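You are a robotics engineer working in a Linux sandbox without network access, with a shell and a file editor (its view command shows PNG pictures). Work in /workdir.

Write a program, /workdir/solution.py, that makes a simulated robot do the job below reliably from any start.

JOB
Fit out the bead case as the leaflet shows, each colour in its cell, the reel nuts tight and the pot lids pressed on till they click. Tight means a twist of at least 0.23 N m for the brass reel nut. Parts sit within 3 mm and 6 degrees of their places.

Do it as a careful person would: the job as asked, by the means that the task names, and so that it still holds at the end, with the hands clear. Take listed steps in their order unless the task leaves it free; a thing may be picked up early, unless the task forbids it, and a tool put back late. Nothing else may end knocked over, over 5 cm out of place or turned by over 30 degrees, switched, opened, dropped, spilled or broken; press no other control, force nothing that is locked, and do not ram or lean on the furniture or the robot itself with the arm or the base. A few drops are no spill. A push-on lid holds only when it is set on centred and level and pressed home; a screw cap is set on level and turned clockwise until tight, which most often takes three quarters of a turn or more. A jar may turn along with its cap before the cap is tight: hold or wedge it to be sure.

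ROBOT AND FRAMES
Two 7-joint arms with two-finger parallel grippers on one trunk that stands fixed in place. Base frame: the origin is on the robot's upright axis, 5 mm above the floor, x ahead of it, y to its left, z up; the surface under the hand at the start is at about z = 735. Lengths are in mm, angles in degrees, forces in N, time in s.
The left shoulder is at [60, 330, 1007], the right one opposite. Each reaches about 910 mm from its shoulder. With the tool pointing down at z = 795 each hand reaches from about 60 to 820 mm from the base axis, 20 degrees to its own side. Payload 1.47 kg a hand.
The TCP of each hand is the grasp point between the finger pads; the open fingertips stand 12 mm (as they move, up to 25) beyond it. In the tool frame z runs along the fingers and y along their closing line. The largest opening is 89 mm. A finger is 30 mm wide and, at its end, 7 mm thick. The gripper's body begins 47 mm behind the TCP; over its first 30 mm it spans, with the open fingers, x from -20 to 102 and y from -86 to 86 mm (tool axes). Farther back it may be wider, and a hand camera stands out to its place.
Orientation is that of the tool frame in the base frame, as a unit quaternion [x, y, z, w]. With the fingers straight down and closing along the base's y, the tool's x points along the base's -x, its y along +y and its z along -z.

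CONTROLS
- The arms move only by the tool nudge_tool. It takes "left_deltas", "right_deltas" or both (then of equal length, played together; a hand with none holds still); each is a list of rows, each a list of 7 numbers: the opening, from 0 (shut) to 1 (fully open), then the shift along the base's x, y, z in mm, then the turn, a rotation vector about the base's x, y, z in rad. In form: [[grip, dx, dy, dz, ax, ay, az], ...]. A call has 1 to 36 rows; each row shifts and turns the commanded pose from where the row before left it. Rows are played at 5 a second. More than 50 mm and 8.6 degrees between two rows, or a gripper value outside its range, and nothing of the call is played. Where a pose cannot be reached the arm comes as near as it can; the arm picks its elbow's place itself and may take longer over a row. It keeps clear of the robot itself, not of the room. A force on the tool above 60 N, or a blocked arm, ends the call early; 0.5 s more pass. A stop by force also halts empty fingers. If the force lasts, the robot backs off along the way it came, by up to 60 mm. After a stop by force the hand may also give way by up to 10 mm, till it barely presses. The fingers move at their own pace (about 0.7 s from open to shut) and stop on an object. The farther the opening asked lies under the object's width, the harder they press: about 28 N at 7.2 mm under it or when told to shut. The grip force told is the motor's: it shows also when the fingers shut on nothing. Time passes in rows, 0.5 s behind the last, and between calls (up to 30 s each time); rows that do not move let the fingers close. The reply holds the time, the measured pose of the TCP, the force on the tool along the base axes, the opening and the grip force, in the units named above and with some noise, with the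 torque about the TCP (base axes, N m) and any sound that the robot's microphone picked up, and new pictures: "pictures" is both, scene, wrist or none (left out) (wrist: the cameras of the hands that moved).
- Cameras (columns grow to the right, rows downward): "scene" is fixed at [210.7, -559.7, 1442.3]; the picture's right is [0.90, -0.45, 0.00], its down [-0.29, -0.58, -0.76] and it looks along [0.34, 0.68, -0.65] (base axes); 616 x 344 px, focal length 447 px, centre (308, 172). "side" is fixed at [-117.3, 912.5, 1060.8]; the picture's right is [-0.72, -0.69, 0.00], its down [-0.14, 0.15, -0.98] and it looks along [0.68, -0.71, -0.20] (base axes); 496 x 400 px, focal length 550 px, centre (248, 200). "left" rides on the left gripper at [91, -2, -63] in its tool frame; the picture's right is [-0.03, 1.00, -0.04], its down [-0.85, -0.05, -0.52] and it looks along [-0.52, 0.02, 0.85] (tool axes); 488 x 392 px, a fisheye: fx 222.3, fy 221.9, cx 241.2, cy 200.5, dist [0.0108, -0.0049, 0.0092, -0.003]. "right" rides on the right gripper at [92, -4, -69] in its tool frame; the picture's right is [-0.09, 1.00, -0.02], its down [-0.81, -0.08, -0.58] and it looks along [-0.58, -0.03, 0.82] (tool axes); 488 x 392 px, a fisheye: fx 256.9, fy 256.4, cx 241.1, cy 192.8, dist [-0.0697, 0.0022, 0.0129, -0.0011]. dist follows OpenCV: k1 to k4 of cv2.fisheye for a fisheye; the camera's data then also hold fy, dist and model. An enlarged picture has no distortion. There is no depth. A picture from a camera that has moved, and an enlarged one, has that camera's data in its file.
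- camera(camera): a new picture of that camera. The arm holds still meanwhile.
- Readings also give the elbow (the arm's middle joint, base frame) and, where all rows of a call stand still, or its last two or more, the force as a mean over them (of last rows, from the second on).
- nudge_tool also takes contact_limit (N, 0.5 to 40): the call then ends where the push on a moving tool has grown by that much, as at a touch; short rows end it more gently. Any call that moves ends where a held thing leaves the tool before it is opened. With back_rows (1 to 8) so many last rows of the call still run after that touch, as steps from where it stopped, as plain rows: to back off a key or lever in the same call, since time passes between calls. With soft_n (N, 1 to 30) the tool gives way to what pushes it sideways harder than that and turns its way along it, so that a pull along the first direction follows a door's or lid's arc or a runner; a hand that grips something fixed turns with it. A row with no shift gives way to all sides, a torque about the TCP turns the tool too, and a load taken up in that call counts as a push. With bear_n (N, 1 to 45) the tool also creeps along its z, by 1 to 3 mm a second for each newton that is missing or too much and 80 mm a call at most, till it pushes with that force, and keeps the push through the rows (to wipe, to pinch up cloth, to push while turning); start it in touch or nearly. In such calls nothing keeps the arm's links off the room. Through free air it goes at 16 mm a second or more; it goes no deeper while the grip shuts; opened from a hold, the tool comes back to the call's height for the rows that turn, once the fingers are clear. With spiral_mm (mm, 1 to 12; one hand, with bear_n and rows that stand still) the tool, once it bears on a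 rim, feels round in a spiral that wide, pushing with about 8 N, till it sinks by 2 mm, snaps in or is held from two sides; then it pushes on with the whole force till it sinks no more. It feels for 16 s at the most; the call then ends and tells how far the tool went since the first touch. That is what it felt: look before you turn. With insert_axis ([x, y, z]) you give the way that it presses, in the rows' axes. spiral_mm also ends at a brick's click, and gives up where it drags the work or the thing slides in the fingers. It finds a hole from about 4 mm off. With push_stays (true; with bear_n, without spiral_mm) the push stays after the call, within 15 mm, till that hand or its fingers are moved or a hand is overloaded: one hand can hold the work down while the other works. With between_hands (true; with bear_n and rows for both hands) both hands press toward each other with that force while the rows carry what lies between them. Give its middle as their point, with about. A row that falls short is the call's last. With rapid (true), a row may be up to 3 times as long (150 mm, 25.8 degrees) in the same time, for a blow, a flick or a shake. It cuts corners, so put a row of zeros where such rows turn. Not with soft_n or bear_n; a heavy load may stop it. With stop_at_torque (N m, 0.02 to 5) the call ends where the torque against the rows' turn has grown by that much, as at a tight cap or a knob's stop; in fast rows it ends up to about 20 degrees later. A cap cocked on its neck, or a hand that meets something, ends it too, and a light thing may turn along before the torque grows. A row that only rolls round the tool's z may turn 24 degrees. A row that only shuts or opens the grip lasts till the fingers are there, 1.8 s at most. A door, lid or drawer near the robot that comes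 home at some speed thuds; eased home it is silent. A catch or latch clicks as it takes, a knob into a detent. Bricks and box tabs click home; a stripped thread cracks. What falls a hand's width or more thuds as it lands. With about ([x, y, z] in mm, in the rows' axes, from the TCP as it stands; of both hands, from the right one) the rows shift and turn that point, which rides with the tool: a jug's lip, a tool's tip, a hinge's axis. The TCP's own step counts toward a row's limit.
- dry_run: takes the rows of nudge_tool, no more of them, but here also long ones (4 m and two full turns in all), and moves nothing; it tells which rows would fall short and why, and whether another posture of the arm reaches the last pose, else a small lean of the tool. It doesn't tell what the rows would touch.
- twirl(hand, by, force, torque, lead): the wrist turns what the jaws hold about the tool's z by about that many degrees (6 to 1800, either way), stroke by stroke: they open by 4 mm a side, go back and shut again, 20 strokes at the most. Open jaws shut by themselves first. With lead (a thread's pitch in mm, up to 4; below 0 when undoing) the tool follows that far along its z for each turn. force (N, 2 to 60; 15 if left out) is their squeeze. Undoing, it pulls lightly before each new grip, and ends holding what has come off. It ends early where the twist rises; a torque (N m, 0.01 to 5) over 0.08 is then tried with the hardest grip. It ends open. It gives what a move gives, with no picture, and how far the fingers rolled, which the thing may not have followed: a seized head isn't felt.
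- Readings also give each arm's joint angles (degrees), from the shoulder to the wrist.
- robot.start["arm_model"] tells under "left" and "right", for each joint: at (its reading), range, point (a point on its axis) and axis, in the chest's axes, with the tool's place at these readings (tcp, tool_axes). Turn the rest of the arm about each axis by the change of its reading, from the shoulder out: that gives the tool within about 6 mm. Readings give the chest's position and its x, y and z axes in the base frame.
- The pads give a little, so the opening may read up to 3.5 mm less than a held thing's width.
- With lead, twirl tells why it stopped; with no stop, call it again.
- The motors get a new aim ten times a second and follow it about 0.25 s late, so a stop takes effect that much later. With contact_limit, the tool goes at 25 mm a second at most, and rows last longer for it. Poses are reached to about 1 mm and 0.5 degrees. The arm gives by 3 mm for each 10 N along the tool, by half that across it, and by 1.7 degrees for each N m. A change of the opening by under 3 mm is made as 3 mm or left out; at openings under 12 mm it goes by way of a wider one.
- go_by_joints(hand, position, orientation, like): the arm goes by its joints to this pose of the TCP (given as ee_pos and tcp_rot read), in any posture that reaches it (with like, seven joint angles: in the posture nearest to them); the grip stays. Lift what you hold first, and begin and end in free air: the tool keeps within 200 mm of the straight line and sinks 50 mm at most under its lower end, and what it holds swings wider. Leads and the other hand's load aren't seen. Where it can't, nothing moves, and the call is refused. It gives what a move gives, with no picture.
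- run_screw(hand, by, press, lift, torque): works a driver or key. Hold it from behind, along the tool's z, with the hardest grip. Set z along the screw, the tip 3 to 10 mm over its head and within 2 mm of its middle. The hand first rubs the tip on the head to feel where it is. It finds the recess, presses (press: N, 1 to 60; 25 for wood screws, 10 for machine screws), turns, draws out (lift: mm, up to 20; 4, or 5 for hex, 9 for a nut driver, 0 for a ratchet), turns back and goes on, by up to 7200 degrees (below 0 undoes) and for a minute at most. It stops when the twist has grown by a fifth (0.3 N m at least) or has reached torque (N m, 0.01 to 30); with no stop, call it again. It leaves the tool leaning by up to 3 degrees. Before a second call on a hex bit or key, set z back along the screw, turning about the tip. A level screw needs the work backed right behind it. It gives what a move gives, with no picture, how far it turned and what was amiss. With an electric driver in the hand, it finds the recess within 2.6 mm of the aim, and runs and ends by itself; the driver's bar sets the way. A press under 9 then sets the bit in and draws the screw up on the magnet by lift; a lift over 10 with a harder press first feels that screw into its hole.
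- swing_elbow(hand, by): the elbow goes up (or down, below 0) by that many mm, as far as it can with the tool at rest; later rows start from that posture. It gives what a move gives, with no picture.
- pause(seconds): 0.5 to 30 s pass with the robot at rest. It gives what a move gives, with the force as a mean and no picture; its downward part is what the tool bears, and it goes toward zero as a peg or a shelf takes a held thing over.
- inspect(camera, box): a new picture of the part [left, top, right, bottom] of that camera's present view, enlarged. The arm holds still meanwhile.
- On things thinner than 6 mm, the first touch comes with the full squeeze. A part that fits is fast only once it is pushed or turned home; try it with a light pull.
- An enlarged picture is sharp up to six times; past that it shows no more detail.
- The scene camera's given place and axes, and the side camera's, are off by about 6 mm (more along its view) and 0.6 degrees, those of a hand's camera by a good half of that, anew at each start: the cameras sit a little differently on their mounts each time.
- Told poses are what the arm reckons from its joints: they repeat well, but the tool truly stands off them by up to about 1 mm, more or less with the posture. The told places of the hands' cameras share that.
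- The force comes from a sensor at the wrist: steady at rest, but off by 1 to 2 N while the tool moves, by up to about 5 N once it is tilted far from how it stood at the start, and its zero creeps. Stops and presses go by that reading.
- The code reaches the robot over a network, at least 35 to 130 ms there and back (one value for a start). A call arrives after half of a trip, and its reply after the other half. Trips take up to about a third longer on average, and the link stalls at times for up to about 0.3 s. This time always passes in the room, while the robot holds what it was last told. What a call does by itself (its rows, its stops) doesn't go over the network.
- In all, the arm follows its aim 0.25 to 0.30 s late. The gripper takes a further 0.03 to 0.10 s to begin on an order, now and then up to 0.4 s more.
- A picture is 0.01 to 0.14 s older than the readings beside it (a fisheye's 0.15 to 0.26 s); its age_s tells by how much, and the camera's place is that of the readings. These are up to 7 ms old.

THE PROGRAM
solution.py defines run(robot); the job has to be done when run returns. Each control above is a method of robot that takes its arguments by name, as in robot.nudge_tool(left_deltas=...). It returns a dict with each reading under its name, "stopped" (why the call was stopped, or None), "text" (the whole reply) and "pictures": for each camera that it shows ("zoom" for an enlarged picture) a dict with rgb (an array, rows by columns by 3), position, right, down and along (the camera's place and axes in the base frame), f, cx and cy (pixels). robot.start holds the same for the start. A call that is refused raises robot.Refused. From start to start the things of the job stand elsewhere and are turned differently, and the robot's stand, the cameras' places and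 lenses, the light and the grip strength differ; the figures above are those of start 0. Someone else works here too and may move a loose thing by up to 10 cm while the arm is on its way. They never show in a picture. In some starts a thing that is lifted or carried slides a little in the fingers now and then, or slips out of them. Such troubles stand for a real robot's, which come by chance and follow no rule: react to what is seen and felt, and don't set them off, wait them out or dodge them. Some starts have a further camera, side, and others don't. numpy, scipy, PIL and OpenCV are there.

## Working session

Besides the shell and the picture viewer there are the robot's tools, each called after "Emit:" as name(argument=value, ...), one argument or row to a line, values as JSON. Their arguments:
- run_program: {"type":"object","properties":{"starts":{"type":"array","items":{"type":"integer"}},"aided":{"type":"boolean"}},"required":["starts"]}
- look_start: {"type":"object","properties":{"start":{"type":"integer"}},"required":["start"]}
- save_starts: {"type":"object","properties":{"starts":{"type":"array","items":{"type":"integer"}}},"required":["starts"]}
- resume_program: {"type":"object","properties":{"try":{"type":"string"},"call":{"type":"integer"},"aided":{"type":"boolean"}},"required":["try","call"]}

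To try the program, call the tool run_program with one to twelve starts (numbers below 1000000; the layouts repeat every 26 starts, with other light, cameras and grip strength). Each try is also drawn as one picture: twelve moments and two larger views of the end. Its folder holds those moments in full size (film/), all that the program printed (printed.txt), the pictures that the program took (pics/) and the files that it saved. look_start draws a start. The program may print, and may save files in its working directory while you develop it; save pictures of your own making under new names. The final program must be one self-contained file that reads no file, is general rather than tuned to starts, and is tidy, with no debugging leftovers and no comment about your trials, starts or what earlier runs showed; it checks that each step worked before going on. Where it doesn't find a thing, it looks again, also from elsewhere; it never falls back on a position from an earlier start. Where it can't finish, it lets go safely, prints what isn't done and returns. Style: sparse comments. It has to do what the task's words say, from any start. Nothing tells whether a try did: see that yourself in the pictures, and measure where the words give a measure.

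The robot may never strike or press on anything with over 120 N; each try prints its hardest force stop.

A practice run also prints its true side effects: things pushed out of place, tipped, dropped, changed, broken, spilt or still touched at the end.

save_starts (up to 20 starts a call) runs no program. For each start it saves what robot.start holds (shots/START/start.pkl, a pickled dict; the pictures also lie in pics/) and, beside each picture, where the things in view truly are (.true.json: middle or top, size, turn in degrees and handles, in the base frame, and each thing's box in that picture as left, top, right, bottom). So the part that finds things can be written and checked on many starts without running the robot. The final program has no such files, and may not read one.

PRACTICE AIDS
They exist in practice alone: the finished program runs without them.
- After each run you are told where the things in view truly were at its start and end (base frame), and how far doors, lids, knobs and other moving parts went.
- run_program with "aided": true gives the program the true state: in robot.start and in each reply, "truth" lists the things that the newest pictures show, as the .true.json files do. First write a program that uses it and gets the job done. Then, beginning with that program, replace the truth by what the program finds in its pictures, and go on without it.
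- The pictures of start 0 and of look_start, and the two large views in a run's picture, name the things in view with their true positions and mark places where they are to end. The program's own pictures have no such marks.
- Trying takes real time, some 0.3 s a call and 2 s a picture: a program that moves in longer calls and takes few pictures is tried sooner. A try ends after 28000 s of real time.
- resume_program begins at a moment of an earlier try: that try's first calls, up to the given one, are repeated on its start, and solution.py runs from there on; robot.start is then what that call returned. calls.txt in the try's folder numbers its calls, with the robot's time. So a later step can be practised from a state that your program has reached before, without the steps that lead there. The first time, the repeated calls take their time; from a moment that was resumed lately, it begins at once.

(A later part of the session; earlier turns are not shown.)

View /workdir/tmp/a.png

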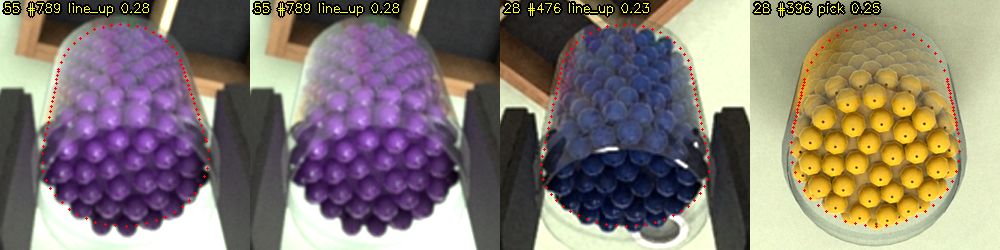

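```bash
cd /workdir; ls; ls src dev; wc -l src/*.py; cat src/a_base.py src/b_hand.py
```

```text
dev
pics
runs
shots
solution.py
src
start0
tmp
dev:
a1.py
a2.py
a3.py
a4.py
b1.py
b2.py
build.sh
c1.py
crop.py
dims.py
dims2.py
e1.py
e10.py
e11.py
e12.py
e13.py
e14.py
e15.py
e16.py
e2.py
e3.py
e4.py
e5.py
e6.py
e7.py
e8.py
e9.py
m1.py
off.py
raw.py
replay.py
score.py
sh.py
show.py
slides.py
stat.py
sum.py
t1.py
t2.py
t3.py
t4.py
v0.py
wrap.py
x0.py
x1.py

src:
a_base.py
b_hand.py
c_edges.py
c_shapes.py
d_find.py
e_leaflet.py
f_bench.py
g_plan.py
h_job.py
  121 src/a_base.py
  175 src/b_hand.py
  101 src/c_edges.py
   65 src/c_shapes.py
  135 src/d_find.py
   70 src/e_leaflet.py
  166 src/f_bench.py
  151 src/g_plan.py
  352 src/h_job.py
 1336 total
"""Fits out the bead case: dividers, reels, nuts, pots and lids, in the leaflet's order.

Lengths are in mm and angles in degrees. Part sizes are nominal; the set's true scale is measured on the case.
"""
from copy import copy

import cv2
import numpy as np
from scipy import ndimage
from scipy.optimize import linear_sum_assignment
from scipy.spatial import cKDTree
from scipy.spatial.transform import Rotation

CASE_HALF, WALL, RIM, FLOOR, PITCH, POST_TIP = np.array([120.1, 63.45]), 8.7, 36.4, 7., 56.7, 53.9
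RADIUS = {'reel': 22., 'nut': 11., 'pot': 22., 'lid': 22.9}
HALF_LENGTH = {'long divider': 114.7, 'short divider': 58.}
HEIGHT = {'case': RIM, 'reel': 33.4, 'nut': 12., 'pot': 52.8, 'lid': 10.7, 'long divider': 29.4, 'short divider': 29.4}
BEADS_TOP, THICKNESS, LID_SINK, NUT_SINK, THREAD_PITCH = 42.6, 3.7, 6.4, 6.6, 1.
CELLS = PITCH * np.array([[x, y] for y in (0.5, -0.5) for x in (1.5, 0.5, -0.5, -1.5)])
UP = np.array([0., 0., 1.])
norm = np.linalg.norm


class Trouble(Exception):
    """A step did not work; it may be tried again."""


class Lost(Trouble):
    """A thing is not where it was last seen."""


def rz(angle):
    c, s = np.cos(np.radians(angle)), np.sin(np.radians(angle))
    return np.array([[c, -s, 0], [s, c, 0], [0, 0, 1]])


def spin(vector):
    return Rotation.from_rotvec(vector, degrees=True).as_matrix()


def turn_between(a, b):
    return Rotation.from_matrix(b @ a.T).as_rotvec(degrees=True)


def wrap(angle, period=360):
    return (angle + period / 2) % period - period / 2


def bearing(v):
    return np.degrees(np.arctan2(v[1], v[0]))


def flat(v):
    return np.asarray(v, float) * [1, 1, 0]


def tool(heading, lean=0):
    """Tool axes with the camera side toward heading and the fingers leaning that way from straight down."""
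    return rz(heading) @ spin([0, -lean, 0]) @ np.diag([1., -1, -1])


def attitude(axes):
    return bearing([-axes[1, 1], axes[0, 1]]), np.degrees(np.arctan2(axes[2, 0], -axes[2, 2]))


def circle(count):
    a = np.linspace(0, 2 * np.pi, count, endpoint=False)
    return np.c_[np.cos(a), np.sin(a), 0 * a]


def corners(*ranges):
    return np.stack(np.meshgrid(*ranges, indexing='ij'), -1).reshape(-1, len(ranges)).astype(float)


def fingertip(opening):
    """How far the fingertips stand beyond the TCP."""
    return float(np.interp(opening, [4, 20, 30, 44, 50, 60, 70, 80, 89], [25, 25.4, 25.1, 23.8, 23, 21.3, 18.9, 15.8, 12.4]))


def touching(point, axes):
    """Where the TCP is when the shut fingers rest on a point."""
    return point - axes @ [-13 * (axes[2, 0] > 0.05), 0, fingertip(0)]


class View:
    """An enlarged picture with its camera's place."""

    def __init__(self, picture, hand):
        self.rgb = picture['rgb']
        u, _, vt = np.linalg.svd([picture['right'], picture['down'], picture['along']])
        self.told = np.array(picture['position'], float), u @ vt
        self.f, self.centre = picture['f'], np.array([picture['cx'], picture['cy']]) - 0.5
        pixels = self.rgb[::4, ::4].reshape(-1, 3)
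        self.palest = np.median(pixels[pixels.min(1) >= 0.65 * np.percentile(pixels.min(1), 90)], axis=0) + 1
        self.hand, self.tool = hand, (hand.pos, hand.axes, hand.opening)
        self.correct(hand.mount)

    @property
    def white(self):
        return self.palest if self.hand.tint is None else self.palest.mean() * self.hand.tint

    def correct(self, mount):
        pos, axes = self.told
        self.pos, self.axes = pos + mount[:3] @ axes, spin(mount[3:]).T @ axes

    def project(self, points):
        v = (points - self.pos) @ self.axes.T
        return self.centre + self.f * v[..., :2] / np.maximum(v[..., 2:], 1e-3)

    def ray(self, pixels):
        x = (pixels - self.centre) / self.f
        return np.concatenate([x, np.ones_like(x[..., :1])], -1) @ self.axes

    def on_level(self, pixels, z):
        d = self.ray(pixels)
        return self.pos + d * ((z - self.pos[2]) / d[..., 2])[..., None]

    def sample(self, pixels, image=None):
        image = self.rgb.astype(np.float32) if image is None else image
        grid = np.clip(pixels, -9, 9999).astype(np.float32).reshape(-1, pixels.shape[-2], 2)
        return cv2.remap(image, grid, None, cv2.INTER_LINEAR).reshape(pixels.shape[:-1] + image.shape[2:])


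STILL = np.zeros(3), np.zeros(3)


class Hand:
    OPEN = 89.
    JOINT_STIFFNESS = np.array([1500, 1500, 1000, 1000, 1000, 800, 800]) * 1e3

    def __init__(self, robot, name):
        self.robot, self.name = robot, name
        self.side = 1 if name == 'left' else -1
        self.model, self.lens = robot.start['arm_model'][name], robot.start['pictures'][name]
        self.shoulder = np.add(robot.start['chest position'], self.model['point'][0])
        self.mount, self.tint = np.zeros(6), None
        self.load, self.load_width, self.hold, self.parked = None, 0, None, False
        self.tare, self.snapped = np.zeros(6), False
        self.read(robot.start)
        self.aim, self.jaw = (self.pos, self.axes), self.opening
        self.lens_pos = (self.lens['position'] - self.pos) @ self.axes
        self.lens_axes = np.array([self.lens[k] for k in ('right', 'down', 'along')]) @ self.axes

    def read(self, reply):
        def get(key):
            return np.array(reply[f'{self.name}_{key}'], float)
        self.pos, self.axes = get('ee_pos'), Rotation.from_quat(get('tcp_rot')).as_matrix()
        self.force = get('mean force' if f'{self.name}_mean force' in reply else 'ft_force') - self.tare[:3]
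        self.torque, self.opening, self.joints = get('wrist_torque') - self.tare[3:], float(get('opening')), get('joint angles')
        self.stopped = reply.get('stopped') or ''
        self.snapped |= any('heard' in line and 'snap' in line for line in reply.get('text', '').splitlines())
        if self.load and ('left the tool' in self.stopped or self.opening < self.load_width - 2.5):
            part, self.load, self.aim = self.load, None, (self.pos, self.axes)
            raise Lost(f'the {part.kind} has slipped out of the fingers')

    def play(self, steps, **options):
        """Plays rows of (shift, turn in degrees) with the jaws as last set; False if they were stopped."""
        self.parked = False
        for i in range(0, len(steps), 36):
            rows = [[float(v) for v in (np.clip(self.jaw / self.OPEN, 0, 1), *shift, *np.radians(turn))]
                    for shift, turn in steps[i:i + 36]]
            self.read(self.robot.nudge_tool(**{f'{self.name}_deltas': rows}, **options))
            if self.stopped:
                self.aim = self.pos, self.axes
                return False
            for shift, turn in steps[i:i + 36]:
                self.aim = self.aim[0] + shift, spin(turn) @ self.aim[1]
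        return True

    def rest(self, rows=2):
        self.play([STILL] * rows)

    def jaws(self, opening):
        self.jaw = opening
        self.rest(1)

    def twist(self, pos, heading):
        return wrap(heading - bearing(pos - self.shoulder))

    def slack(self, pos, axes):
        """How much farther out than this pose the arm could reach."""
        wrist = pos - 247 * axes[:, 2] - self.shoulder
        return 76 + np.sqrt(max(622 ** 2 - wrist[2] ** 2, 0)) - norm(wrist[:2])

    def within_reach(self, pos, axes):
        outward = flat(pos - 247 * axes[:, 2] - self.shoulder)
        return pos + min(self.slack(pos, axes), 0) * outward / norm(outward), axes

    def give(self):
        """How far the tool gives, along each base axis, for each newton that pushes it up."""
        points = np.array(self.model['point'] + [self.model['tcp']], float)
        axes = np.array(self.model['axis'], float)
        for i, angle in enumerate(self.joints - self.model['at']):
            turn = spin(angle * axes[i])
            points[i:], axes[i:] = points[i] + (points[i:] - points[i]) @ turn.T, axes[i:] @ turn.T
        levers = np.cross(axes, points[-1] - points[:-1])
        return levers[:, 2] / self.JOINT_STIFFNESS @ levers + 0.3 * UP

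    def path(self, pos, axes, start):
        """Poses along a straight move that eases in and out and keeps the last joint off its dead zone."""
        pos0, axes0 = start
        sweep = self.twist(pos, attitude(axes)[0]) - self.twist(pos0, attitude(axes0)[0])
        sweep += wrap(bearing(pos - self.shoulder) - bearing(pos0 - self.shoulder))
        tilt = turn_between(axes0, rz(-sweep) @ axes)
        rows = max(norm(pos - pos0) / 42, np.hypot(sweep, norm(tilt)) / 8.3)
        shares = np.cumsum([0.5] + [1.] * int(rows) + [0.5, 0.2] if rows > 0.1 else [1])
        return [(pos0 + t * (pos - pos0), rz(t * sweep) @ spin(t * tilt) @ axes0) for t in shares / shares[-1]]

    def go(self, pos, axes, via=()):
        """Moves through free air and makes sure that the tool has arrived."""
        pos = np.array(pos, float)
        for _ in range(3):
            poses = [self.aim]
            for pose in [*via, (pos, axes)]:
                poses += self.path(*pose, poses[-1])
            if not self.play([(b[0] - a[0], turn_between(a[1], b[1])) for a, b in zip(poses, poses[1:])] + [STILL] * 2):
                raise Trouble(f'the {self.name} hand was stopped on its way')
            via, miss, skew = (), self.pos - pos, turn_between(axes, self.axes)
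            if norm(miss) < 2.5 and norm(skew) < 1.2:
                self.aim = pos + 0.3 * miss, spin(0.3 * skew) @ axes
                self.tare, self.force, self.torque = self.tare + [*self.force, *self.torque], 0 * UP, 0 * UP
                return
            self.rest()
            self.aim = self.pos, self.axes
        raise Trouble(f'the {self.name} hand does not reach its aim')

    def shift(self, by, pace, **options):
        """A straight move at pace mm a row; False if it was stopped."""
        count = int(norm(by) / pace) + 1
        return self.play([(by / count, STILL[1])] * count, **options)

    def feel(self, pos, pace=2, limit=2.5):
        """Creeps to pos; False if it met something on the way."""
        return self.shift(pos - self.aim[0], pace, contact_limit=limit)

    def ease(self, pos, axes):
        """Sinks the last bit to a pose in small steps, steering out what the joints' friction leaves of an error."""
        for count in range(7):
            miss, skew = pos - self.pos, turn_between(self.axes, axes)
            if count > 1 and norm(miss[:2]) < 0.25 and abs(skew[2]) < 0.2 and norm(skew) < 0.5:
                break
            self.play([(0.8 * flat(miss) + np.clip(miss[2] / 3, -2, 0) * UP, 0.6 * skew)])

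    def lower(self, z, force):
        """Sinks to the height z, giving way sideways; False if that force doesn't get the tool there."""
        for _ in range(25):
            if self.pos[2] < z + 0.6 or self.force[2] > force:
                break
            if self.stopped or self.force[2] > 1.2:
                self.play([(np.clip(0.2 * flat(self.force), -0.7, 0.7) - 4 * self.give(), STILL[1])])
            else:
                self.shift((z - self.pos[2]) * UP, 2, contact_limit=2.5)
        return self.pos[2] < z + 0.6

    def roll(self, angle, pace, rise=0, **options):
        count = int(abs(angle) / pace) + 1
        return self.play([(rise / count * UP, -angle / count * self.aim[1][:, 2])] * count, **options)

    def bear(self, force):
        """From a touch, presses straight down till the force is reached or something snaps home."""
        give, start, loaded, snapped = self.give(), self.pos, 0, self.snapped
        self.rest()
        while self.force[2] < force and start[2] - self.pos[2] < 20 and loaded < 2 * force + 30 and self.snapped == snapped:
            step = float(np.clip(force + 1 - self.force[2], 2, 6))
            sideways = np.clip(flat(0.7 * (start - self.pos) + 0.2 * self.force), -1, 1)
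            if not self.play([(sideways - step * give, STILL[1])]):
                break
            loaded += step

    def let_up(self):
        for _ in range(3):
            if self.force[2] > 1:
                self.play([(self.force[2] / 2 * self.give(), STILL[1])] * 2)

    def rest_pose(self):
        return np.array([330., 560. * self.side, 1030.]), tool(40 * self.side)

    def park(self):
        pos, axes = self.rest_pose()
        self.read(self.robot.go_by_joints(hand=self.name, position=pos.tolist(), like=[-40., -20., 0., 135., 0., 65., 0.],
                                          orientation=Rotation.from_matrix(axes).as_quat().tolist()))
        self.aim, self.parked = (self.pos, self.axes), True

    def look(self, points):
        """An enlarged picture from this hand's camera that takes in the points."""
        lens = self.lens
        v = ((points - self.pos) @ self.axes - self.lens_pos) @ self.lens_axes.T
        off_axis = norm(v[:, :2], axis=1) + 1e-9
        angle = np.minimum(np.arctan2(off_axis, v[:, 2]), 1.2)
        radius = angle * np.polyval([*lens['dist'][::-1], 1], angle ** 2)
        size = np.array(lens['rgb'].shape[1::-1])
        pixels = np.clip([lens['cx'], lens['cy']] + v[:, :2] * (radius / off_axis)[:, None] * [lens['f'], lens['fy']], 0, size)
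        half = np.clip(np.ptp(pixels, axis=0).max() / 2, 25, size.min() / 2)
        middle = np.clip((pixels.min(0) + pixels.max(0)) / 2, half, size - half)
        box = np.round([*(middle - half), *(middle + half)]).astype(int).tolist()
        return View(self.robot.inspect(camera=self.name, box=box)['pictures']['zoom'], self)
```

```bash
cd /workdir; cat src/h_job.py
```

```text
ENTRY = {'long divider': RIM, 'short divider': RIM, 'reel': POST_TIP, 'nut': POST_TIP + 8,
         'pot': FLOOR + HEIGHT['pot'] - 20, 'lid': FLOOR + HEIGHT['pot']}
HOVER, TRAVEL, CARRY = 100, 175, 88
SEARCH = np.vstack([0 * UP, circle(6), 1.9 * circle(10)])


class Job:
    def __init__(self, robot):
        self.robot, self.hands = robot, [Hand(robot, 'left'), Hand(robot, 'right')]
        self.bench = self.planner = self.steps = None

    def travel(self, hand, pos, axes):
        """Takes hand over everything to a pose, or as near over it as it reaches."""
        for other in self.hands:
            if other is not hand:
                self.park(other)
        floor = self.bench.level + (CARRY - hand.axes[2] @ hand.hold[0] if hand.load else TRAVEL) if self.bench else 0
        if norm(flat(pos - hand.pos)) < 50:
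            floor = min(floor, max(pos[2], hand.pos[2]))
        via = [hand.within_reach(np.array([*p[:2], floor]), a) for p, a in (hand.aim, (pos, axes)) if p[2] < floor - 5]
        hand.go(*hand.within_reach(pos, axes), via=via)

    def park(self, hand):
        if not hand.parked:
            if hand.pos[2] < 1000:
                pos, axes = hand.aim
                high = hand.within_reach(np.array([*pos[:2], 1000]), axes)
                hand.go(*hand.rest_pose(), via=[high])
            hand.park()

    def look_over_table(self):
        views = []
        for hand in self.hands:
            for x, y, lean in ((340, 480, 16), (340, 290, 16), (340, 100, 16), (560, 100, 28), (560, 290, 28), (560, 480, 28)):
                self.travel(hand, np.array([x, y * hand.side, 1100.]), tool(0, lean))
                for aside in (-20, 20):
                    rays = np.c_[np.tan(np.radians([[8, aside], [-42, aside], [-17, aside - 25], [-17, aside + 25]])), [1] * 4]
                    views.append(hand.look(hand.pos + (hand.lens_pos + 300 * rays) @ hand.axes.T))
        return views

    def look_at(self, hand, part, margin):
        rim = self.bench.outline(part)
        return hand.look(np.vstack([points + margin * out for out in circle(8)
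                                    for points in (rim, rim + part.pos - self.bench.top(part))]))

    def circle_case(self, hand):
        views, case = [], self.bench.case
        for height, twists in ((290, (-120, 0, 120)), (180, (120, 0, -120))):
            for twist in twists:
                self.travel(hand, case.pos + height * UP, tool(bearing(case.pos - hand.shoulder) + twist))
                views.append(self.look_at(hand, case, 25))
        return views

    def feel_level(self, hand):
        """The table's height by a touch of the shut fingers on a bare spot near the case."""
        bench = self.bench
        probe = Part('nut', bench.case.pos)
        places = self.planner.resting_places(hand, probe, 0, hand)
        if not places:
            raise Lost('there is no bare spot on the table')
        _, there, heading = min(places, key=lambda place: place[0] + norm(place[1].pos - probe.pos) / 10)
        hand.jaw = 0
        self.travel(hand, there.pos + (fingertip(0) + 14) * UP, tool(heading))
        if hand.feel(hand.pos - 25 * UP, 0.8, 2):
            raise Lost('the table is not where the pictures show it')
        height = hand.pos[2] - fingertip(0)
        hand.shift(40 * UP, 15)
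        return height

    def get_bearings(self):
        for hand in self.hands:
            self.park(hand)
        overview = self.look_over_table()
        self.bench = bench = Bench(overview)
        self.planner = Planner(bench, self.hands)
        views = overview + [view for hand in self.hands[::-1] for view in self.circle_case(hand)]
        bench.calibrate(views, self.hands)
        points = triangulate(overview)
        bench.leaflet = Leaflet(overview, points, bench.level)
        if bench.leaflet.colours is None:
            raise Lost('the plan on the leaflet is not to be seen')
        bench.clutter = spot_clutter(overview, TABLE_MIDDLE + bench.level * UP, TABLE_HALF)
        bench.calibrate(views, self.hands, [self.feel_level(hand) for hand in self.hands])
        bench.take_stock(overview)
        bench.note_strange(points)
        self.steps = list_steps(bench.leaflet)

    def grip(self, hand, part, lean, heading):
        """Looks at part from two heights and shuts the fingers on it."""
        bench, width = self.bench, self.bench.scale * WIDTH[part.kind]
        hand.jaw = width + PICK_GAP + 10
        pos, axes = self.planner.grasp(part, heading, lean)
        self.travel(hand, pos + HOVER * UP, axes)
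        views = [self.look_at(hand, part, 20)]
        turn = 2 * (part.kind in HALF_LENGTH)
        if not bench.refine(part, views, [2, 2, 0.1, 0, 0, turn], (4, 2.5, 1.5, 1)):
            raise Lost(f'the {part.kind} is not where it was')
        hand.jaw = width + PICK_GAP
        pos, axes = self.planner.grasp(part, heading, lean)
        above = (self.planner.depth(part.kind, lean) + 7) * UP
        hand.go(pos + above, axes, via=[(pos + above + 30 * UP, axes)])
        views.append(self.look_at(hand, part, 12))
        if not bench.refine(copy(part), views[1:], [1, 1, 1, 0, 0, turn]) or not bench.refine(part, views, [2, 2, 0.6, 0, 0, turn]):
            raise Lost(f'the {part.kind} is not where it was')
        pos, axes = self.planner.grasp(part, heading, lean)
        hand.ease(pos + above - 5 * UP, axes)
        if not hand.lower(pos[2], 2):
            raise Lost(f'the fingers met something at the {part.kind}')
        hand.jaws(max(width - 9, 0))
        if abs(hand.opening - width) > 3:
            raise Lost(f'the fingers missed the {part.kind}')

    def pick(self, hand, part, lean, heading):
        self.grip(hand, part, lean, heading)
        self.bench.remove(part)
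        hand.load, hand.load_width = part, hand.opening
        hand.hold = (part.pos - hand.pos) @ hand.axes * [1, 0, 1], hand.axes.T @ rz(attitude(hand.axes)[0])
        hand.shift(36 * UP, 9)

    def see_load(self, hand, view):
        """Measures how the load sits in the fingers."""
        part, (pos, axes, _) = hand.load, view.tool
        part.pos, part.axes = pos + axes @ hand.hold[0], axes @ hand.hold[1]
        slid = copy(part)
        found = self.bench.refine(part, [view], [2, 0.5, 0.1, 0, 0, 0])
        if self.bench.refine(slid, [view], [5, 0.5, 5, 0, 8, 0], (8, 6, 4, 2, 1)) and slid.share > part.share + 0.12:
            part.pos, part.axes = slid.pos, slid.axes
        elif not found:
            raise Trouble(f'the {part.kind} has shifted in the fingers')
        hand.hold = (part.pos - pos) @ axes, axes.T @ part.axes

    def holding_at(self, hand, there, heading):
        """The tool's pose that holds its load where there stands."""
        if there.kind in HALF_LENGTH:
            heading += wrap(bearing(there.axes[:, 0]) - heading, 180)
        axes = rz(heading) @ hand.hold[1].T
        return there.pos - axes @ hand.hold[0], axes

    def let_go(self, hand):
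        hand.let_up()
        part, hand.load = hand.load, None
        part.pos, part.axes = hand.pos + hand.axes @ hand.hold[0], hand.axes @ hand.hold[1]
        self.withdraw(hand)
        return part

    def withdraw(self, hand):
        hand.let_up()
        if hand.jaw < hand.opening - 2:
            hand.jaws(max(hand.opening + RELEASE_GAP, 13))
        hand.shift(35 * UP, 9)

    def set_down(self, hand, taker):
        lean = round(attitude(hand.axes)[1])
        for _, there, heading in self.planner.resting_places(hand, hand.load, lean, taker):
            pos, axes = self.holding_at(hand, there, heading)
            self.travel(hand, pos + CARRY * UP, axes)
            hand.go(pos + 60 * UP, axes)
            if hand.feel(pos + 8 * UP, 5):
                hand.feel(pos - 8 * UP, 1, 2)
                part = self.let_go(hand)
                self.bench.loose.append(moved(part, [*part.pos[:2], self.bench.level], bearing(part.axes[:, 0])))
                return
            hand.shift(30 * UP, 10)
        raise Trouble(f'there is no free place for the {hand.load.kind}')

    def look_with_load(self, hand, there, margin):
        load = moved(hand.load, hand.pos + hand.axes @ hand.hold[0], attitude(hand.axes)[0])
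        rim = self.bench.outline(load)
        rim = rim[(rim - hand.pos) @ hand.axes[:, 0] > -30]
        around = self.bench.outline(there)[::3]
        return hand.look(np.vstack([rim + 6 * out for out in circle(8)] + [around + margin * out for out in circle(8)]))

    def line_up(self, hand, step):
        """Brings the load just over its place; gives the tool's pose for having it home."""
        bench, part = self.bench, hand.load
        lean = min(LEANS, key=lambda a: abs(a - attitude(hand.axes)[1]))
        for _ in range(3):
            cost, heading = self.planner.ways_in(part, step).get((hand, lean), (np.inf, 0))
            if cost == np.inf:
                raise Trouble(f'the {hand.name} hand can no longer reach the place')
            goal = self.planner.goal(part, step)
            if part.kind == 'nut':
                heading = bearing(goal.pos - hand.shoulder) + 130
            pos, axes = self.holding_at(hand, goal, heading)
            self.travel(hand, pos + (CARRY + 15 - bench.scale * step.seat[2]) * UP, axes)
            views = [self.look_with_load(hand, goal, 110 if part.kind in RADIUS else 75)]
            self.see_load(hand, views[0])
            bench.find_case(views)
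            if norm(self.planner.goal(part, step).pos - goal.pos) < 12:
                break
        pos, axes = self.holding_at(hand, self.aim_for(part, step), heading)
        above = (bench.scale * (ENTRY[part.kind] - step.seat[2]) + 8) * UP
        hand.go(pos + above, axes, via=[(pos + above + 25 * UP, axes)])
        views.append(self.look_with_load(hand, goal, 60))
        self.see_load(hand, views[1])
        if not bench.refine(copy(bench.case), views[1:], [1, 1, 1, 0, 0, 0.3]):
            raise Trouble('the case has moved')
        bench.find_case(views)
        return self.holding_at(hand, self.aim_for(part, step), heading)

    def aim_for(self, part, step):
        goal = self.planner.goal(part, step)
        if part.kind == 'lid':
            goal.pos[:2] = self.bench.fitted_at('pot', goal.pos).pos[:2]
        return goal

    def put_in(self, hand, step):
        """Lowers the load into its place; where it is held up, it tries the spots round about."""
        kind, scale = step.kind, self.bench.scale
        home, axes = self.line_up(hand, step)
        height = scale * (ENTRY[kind] - step.seat[2]) + 2
        deepest = self.planner.drop(kind, attitude(axes)[1])
        enough = deepest + 3
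        if kind == 'nut':
            height = scale * (POST_TIP - step.seat[2]) + 2
            deepest, enough = height - NUT_SINK - 5, height - NUT_SINK + 0.5
        hand.snapped = False
        for offset in SEARCH * (1 if kind == 'nut' else 1.4):
            hand.ease(home + offset @ rz(attitude(axes)[0]).T + height * UP, axes)
            hand.lower(home[2] + deepest, 3 if kind in ('nut', 'lid') else 6)
            if hand.pos[2] < home[2] + enough:
                break
            hand.let_up()
            height = hand.pos[2] - home[2] + 1
            hand.shift(5 * UP, 5)
        else:
            hand.shift(45 * UP, 8)
            raise Trouble(f'the {kind} does not go in')
        if kind == 'nut':
            hand.roll(-270, 23, -THREAD_PITCH)
        step.part, step.hand = self.let_go(hand), hand

    def rest_on(self, hand, point, axes, force):
        """Sets the shut fingers on a point and bears down."""
        pos, hand.jaw = touching(point, axes), 0
        hand.go(pos + 8 * UP, axes, via=[(pos + 25 * UP, axes)])
        hand.ease(pos + 3 * UP, axes)
        if hand.shift(-12 * UP, 1, contact_limit=2):
            raise Trouble('the fingers found nothing to press on')
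        hand.bear(force)

    def press_on(self, hand, point, force):
        heading = attitude(hand.axes)[0]
        axes = next((axes for axes in [tool(heading)] + [tool(bearing(point - hand.shoulder), lean) for lean in LEANS]
                     if hand.slack(point + 50 * UP, axes) > 0), tool(heading))
        self.rest_on(hand, point, axes, force)
        self.withdraw(hand)

    def off_seat(self, step):
        """Looks at a part that has been let go in its place; gives how far it is from sitting right."""
        bench, hand, part = self.bench, step.hand, step.part
        goal = self.planner.goal(part, step)
        heading = bearing(goal.pos - hand.shoulder) if hand.parked else attitude(hand.axes)[0]
        if part.kind in HALF_LENGTH:
            heading = min(bearing(goal.axes[:, 0]) + [-90, 90], key=lambda a: abs(hand.twist(goal.pos, a)))
        hand.jaw = 70
        self.travel(hand, np.array([*goal.pos[:2], bench.level + 125]), tool(heading))
        views = [self.look_at(hand, goal, 60)]
        bench.find_case(views)
        goal = self.planner.goal(part, step)
        leeway = {'reel': [0.5, 0.5, 3, 0, 0, 0], 'nut': [0.3, 0.3, 3, 0, 0, 0], 'pot': [2, 2, 0, 0, 0, 0],
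                  'lid': [2, 2, 0.5, 2, 2, 0]}.get(part.kind, [0.3, 0.3, 3, 0, 2, 0])
        tries = [moved(goal, goal.pos + rise * UP, bearing(goal.axes[:, 0]))
                 for rise in range(0, {'reel': 45, 'nut': 10, 'pot': 1, 'lid': 1}.get(part.kind, 30), 4)]
        tries = [there for there in tries if bench.refine(there, views, leeway)]
        if not tries:
            raise Lost(f'the {part.kind} is not in its place')
        step.part = max(tries, key=lambda there: there.share - norm(there.pos - goal.pos) / 100)
        return norm(bench.outline(step.part) - bench.outline(goal), axis=1).max()

    def make_fast(self, step):
        """Sees to it that a part sits right, and screws or presses it home."""
        bench, off = self.bench, self.off_seat(step)
        if step.kind == 'nut':
            self.screw_down(step)
        elif step.kind == 'lid':
            self.press_on(step.hand, bench.top(step.part), 52)
            if not step.hand.snapped:
                raise Trouble('the lid has not clicked')
        elif off < 2.6:
            return
        elif step.kind in HALF_LENGTH:
            self.press_on(step.hand, bench.top(step.part), 15)
        if self.off_seat(step) > 2.8:
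            raise Trouble(f'the {step.kind} does not sit in its place')

    def screw_down(self, step):
        """One hand holds the case while the other turns the nut, stroke by stroke, till it is tight."""
        braces = self.planner.braces(step.part)
        if not braces:
            raise Trouble('no hand can hold the case')
        hand, holder, point, axes = braces[0]
        step.hand, outward = hand, bearing(step.part.pos - hand.shoulder)
        self.grip(hand, step.part, 0, outward + 135)
        holder.jaw, pos = 0, touching(point, axes)
        holder.go(pos + 45 * UP, axes, via=[(pos + 80 * UP - 100 * axes[:, 2], axes)])
        self.rest_on(holder, point, axes, 12)
        start, turned, width = hand.pos, 0, hand.opening
        lowest = self.planner.grasp(self.planner.goal(step.part, step), 0, 0)[0][2]
        while turned < 11 * 360:
            hand.shift(-3 * hand.give(), 3)
            stroke = 140 + hand.twist(hand.pos, attitude(hand.axes)[0])
            if not hand.roll(-stroke, 23, -THREAD_PITCH * stroke / 360, stop_at_torque=0.14):
                break
            turned += stroke
            hand.let_up()
            hand.jaws(width + 11)
            hand.aim = hand.pos, hand.axes
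            hand.roll(275, 23)
            hand.go(np.array([*start[:2], max(start[2] - THREAD_PITCH * turned / 360, lowest) + 0.5]), tool(outward + 138))
            hand.jaws(width - 9)
        else:
            raise Trouble('the nut does not come tight')
        holder.bear(12)
        self.tighten(hand)
        self.withdraw(hand)
        self.withdraw(holder)
        holder.go(pos + 80 * UP - 100 * axes[:, 2], axes)

    def tighten(self, hand):
        for _ in range(24):
            hand.roll(-2, 3)
            if hand.torque[2] > 0.34:
                break

    def do_step(self):
        step = self.steps[0]
        for _ in range(3):
            if step.part is None:
                part = self.planner.part_for(self.steps)
                hand, lean, heading, taker = self.planner.plan(part, step)
                step.tried.append((hand, lean))
                self.pick(hand, part, lean, heading)
                self.set_down(hand, taker) if taker else self.put_in(hand, step)
        if step.part is None:
            raise Trouble('the part does not get within reach')
        self.make_fast(step)
        self.bench.settle(step.part)
        self.steps.pop(0)

    def recover(self, trouble):
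        for hand in self.hands:
            if hand.load:
                self.set_down(hand, hand)
            elif not hand.parked:
                self.withdraw(hand)
        if isinstance(trouble, Lost):
            views = self.look_over_table()
            self.bench.find_case(views)
            self.bench.take_stock(views)
```

```bash
cd /workdir; cat src/g_plan.py
```

```text
WIDTH = {'long divider': THICKNESS, 'short divider': THICKNESS, 'reel': 43., 'nut': 22., 'pot': 44., 'lid': 45.6}
GRIP_DEPTH = {'long divider': (14, 19), 'short divider': (14, 19), 'reel': (11, 14), 'nut': (8.5, 9.5),
              'pot': (18, 21), 'lid': (8.8, 8.8)}
OFF_CENTRE = {'long divider': 26, 'short divider': 28}
LEANS = (0, 10, 20, 30, 38)
MOST_LEAN = {'reel': 20, 'nut': 0, 'pot': 20, 'lid': 10}
PICK_GAP, RELEASE_GAP = 13, 6


class Step:
    """One part's place in the case."""

    def __init__(self, name, kind, seat, yaw=0, hue=None):
        self.name, self.kind, self.seat, self.yaw, self.hue = name, kind, np.array(seat, float), yaw, hue
        self.part, self.hand, self.tried = None, None, []


def list_steps(leaflet):
    hues, pot_cells = hsv(leaflet.colours)[0], (1, 2, 3, 5, 6, 7)
    cells = [f'{row} cell {column}' for row in ('back', 'front') for column in (4, 3, 2, 1)]
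    return ([Step('long divider', 'long divider', [0, 0, FLOOR])] +
            [Step(f'short divider {k + 2}', 'short divider', [k * PITCH, 0, FLOOR], 90) for k in (-1, 0, 1)] +
            [Step(f'reel in {cells[i]}', 'reel', [*CELLS[i], FLOOR], hue=hues[i]) for i in (0, 4)] +
            [Step(f'nut in {cells[i]}', 'nut', [*CELLS[i], FLOOR + HEIGHT['reel']]) for i in (0, 4)] +
            [Step(f'pot in {cells[i]}', 'pot', [*CELLS[i], FLOOR], hue=hues[i]) for i in pot_cells] +
            [Step(f'lid in {cells[i]}', 'lid', [*CELLS[i], FLOOR + HEIGHT['pot'] - LID_SINK]) for i in pot_cells])


def moved(part, pos, yaw=0):
    return Part(part.kind, pos, yaw, part.colour)


class Planner:
    """Chooses parts, hands and the ways to hold them."""

    def __init__(self, bench, hands):
        self.bench, self.hands = bench, hands

    def part_for(self, steps):
        """The loose part that suits the first of the steps still to do."""
        steps = [step for step in steps if step.kind == steps[0].kind]
        parts = [part for part in self.bench.loose if part.kind == steps[0].kind]
        cost = np.array([[norm(part.pos - self.bench.in_case(step.seat)) / 100 if step.hue is None else
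                          min(abs(wrap(hsv(part.colour)[0] - step.hue)), 40) for part in parts] for step in steps])
        for i, j in zip(*linear_sum_assignment(cost ** 2)):
            if i == 0 and cost[i, j] < 35:
                return parts[j]
        raise Lost(f'no {steps[0].kind} for this place is to be seen')

    def goal(self, part, step):
        return moved(part, self.bench.in_case(step.seat), bearing(self.bench.case.axes[:, 0]) + step.yaw)

    def depth(self, kind, lean):
        """How far the fingers' lowest corner reaches under the part's top."""
        wanted, most = self.bench.scale * np.array(GRIP_DEPTH[kind])
        return min(wanted + 15 * np.sin(np.radians(lean)), most)

    def grasp(self, part, heading, lean):
        if part.kind in HALF_LENGTH:
            heading += wrap(bearing(part.axes[:, 0]) - heading, 180)
        axes, tip = tool(heading, lean), fingertip(self.bench.scale * WIDTH[part.kind])
        pos = self.bench.top(part) - OFF_CENTRE.get(part.kind, 0) * rz(heading)[:, 0] - axes @ [-0.27 * lean, 0, tip]
        pos[2] = self.bench.top(part)[2] - self.depth(part.kind, lean) - axes[2] @ [-15, 0, tip]
        return pos, axes

    def best_heading(self, hand, part, lean, gap, but):
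        """The cost and heading of the best way for hand to hold part where it stands."""
        bench, best = self.bench, (np.inf, 0)
        hard, soft = (points[norm(flat(points - part.pos), axis=1) < reach] for points, reach in (
            (bench.obstacles(but), 260), (np.vstack([bench.strange, bench.clutter + 12 * UP]), 130)))
        soft = soft[cKDTree(flat(bench.outline(part))).query(flat(soft))[0] > 12]
        soft = soft[norm(flat(soft - part.pos), axis=1) > 20]
        opening = max(bench.scale * WIDTH[part.kind] + gap, 13)
        for heading in bearing(part.axes[:, 0]) + np.arange(0, 360, 15 if part.kind in RADIUS else 180):
            pos, axes = self.grasp(part, heading, lean)
            twist = abs(hand.twist(pos, heading))
            if twist < 145 - lean and hand.slack(pos + 45 * UP, axes) > 0:
                room, doubtful = (clearance(pos, axes, opening, points) for points in (hard, soft))
                if room > 1:
                    cramp = 0.3 * max(10 - room, 0) ** 2 + 0.2 * max(10 - doubtful, 0) ** 2 - min(room, 25) / 10
                    best = min(best, (cramp + twist / 40 + lean / 4, heading))
        return best

    def ways_in(self, part, step):
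        """The cost and heading for each hand and lean that could put part in its place."""
        goal, ways = self.goal(part, step), {}
        for hand in self.hands:
            for lean in LEANS:
                if lean <= MOST_LEAN.get(part.kind, 90):
                    there = moved(goal, goal.pos + self.drop(part.kind, lean) * UP, bearing(goal.axes[:, 0]))
                    ways[hand, lean] = self.best_heading(hand, there, lean, RELEASE_GAP, part)
        return ways

    def drop(self, kind, lean):
        """A reel is let go on its post while the fingers are still over the dividers."""
        return (kind == 'reel') * (self.bench.scale * (RIM - FLOOR - HEIGHT['reel']) + self.depth(kind, lean) + 3)

    def resting_places(self, hand, part, lean, taker):
        """Free places where hand could set part down within the taker's reach: (cost, part there, heading)."""
        places = []
        for there, room in self.bench.free_places(part):
            grip = self.bench.top(there) + 60 * UP
            outward = tool(bearing(grip - hand.shoulder), lean)
            if len(places) < 5 and taker.slack(grip, tool(0)) > 5 and hand.slack(grip, outward) > 0:
                cost, heading = self.best_heading(hand, there, lean, PICK_GAP, part)
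                if cost < np.inf:
                    places.append((cost + max(45 - room, 0) / 2, there, heading))
        return sorted(places, key=lambda place: place[0])

    def plan(self, part, step):
        """The hand, lean and heading to pick part with, and the hand to leave it for if it can't be put in at once."""
        ways_in, options = self.ways_in(part, step), [(np.inf,)]
        picks = {(hand, lean): self.best_heading(hand, part, lean, PICK_GAP, part) for hand in self.hands for lean in LEANS}
        picks = {way: (cost + 2 * way[0].parked + 15 * max(step.tried.count(way) - 1, 0), heading) for way, (cost, heading) in picks.items()}
        options += [(cost + ways_in[way][0], *way, heading, None) for way, (cost, heading) in picks.items() if way in ways_in]
        for (hand, lean), (cost, heading) in picks.items():
            for taker in self.hands:
                total = cost + ways_in[taker, 0][0] + 25
                if total < min(option[0] for option in options):
                    options += [(total + place[0], hand, lean, heading, taker)
                                for place in self.resting_places(hand, part, lean, taker)[:1]]
        best = min(options, key=lambda option: option[0])
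        if best[0] == np.inf:
            raise Lost(f'no hand can get at the {part.kind}')
        return best[1:]

    def braces(self, nut):
        """Ways to screw a nut down, the best first: (turning hand, holding hand, point on the rim, its tool's axes)."""
        bench, ways = self.bench, []
        grip, obstacles = self.grasp(nut, 0, 0)[0], bench.obstacles(bench.case)
        obstacles = np.vstack([obstacles[~bench.over_case(obstacles)], bench.strange])
        sweep = grip + np.vstack([radius * circle(36) + z * UP for radius, z in (
            (45, 0), (80, 35), (116, 45), (116, 90), (116, 130), (80, 190), (80, 250), (0, 0), (60, 90))])
        (x, y), along = CASE_HALF - WALL / 2, np.linspace(-1, 0, 4)
        rim = bench.in_case(np.vstack([corners(along * x, [-y, y], [RIM]), [-x, 0, RIM]]))
        for turner, holder in (self.hands, self.hands[::-1]):
            if turner.slack(grip + 30 * UP, tool(0)) > 0:
                arm = cKDTree(np.linspace(grip + 260 * UP, turner.shoulder + 150 * UP, 20))
                for k, twist, lean in corners(range(len(rim)), range(-90, 91, 30), (35, 45, 55)):
                    point = rim[int(k)]
                    axes = tool(bearing(point - holder.shoulder) + twist, lean)
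                    pos = touching(point, axes)
                    apart = arm.query(np.linspace(pos - 247 * axes[:, 2], holder.shoulder + 150 * UP, 10))[0].min()
                    room = min(clearance(pos, axes, 0, sweep), 5 * clearance(pos, axes, 0, obstacles))
                    if room > 15 and 0 < holder.slack(pos + 60 * UP, axes) < 450:
                        cost = (max(60 - room, 0) + max(330 - apart, 0) / 3 + lean / 2 + abs(twist) / 6 +
                                max(holder.slack(pos, axes) - 350, 0) / 5)
                        ways.append((cost, turner, holder, point, axes))
        return [way[1:] for way in sorted(ways, key=lambda way: way[0])]
```

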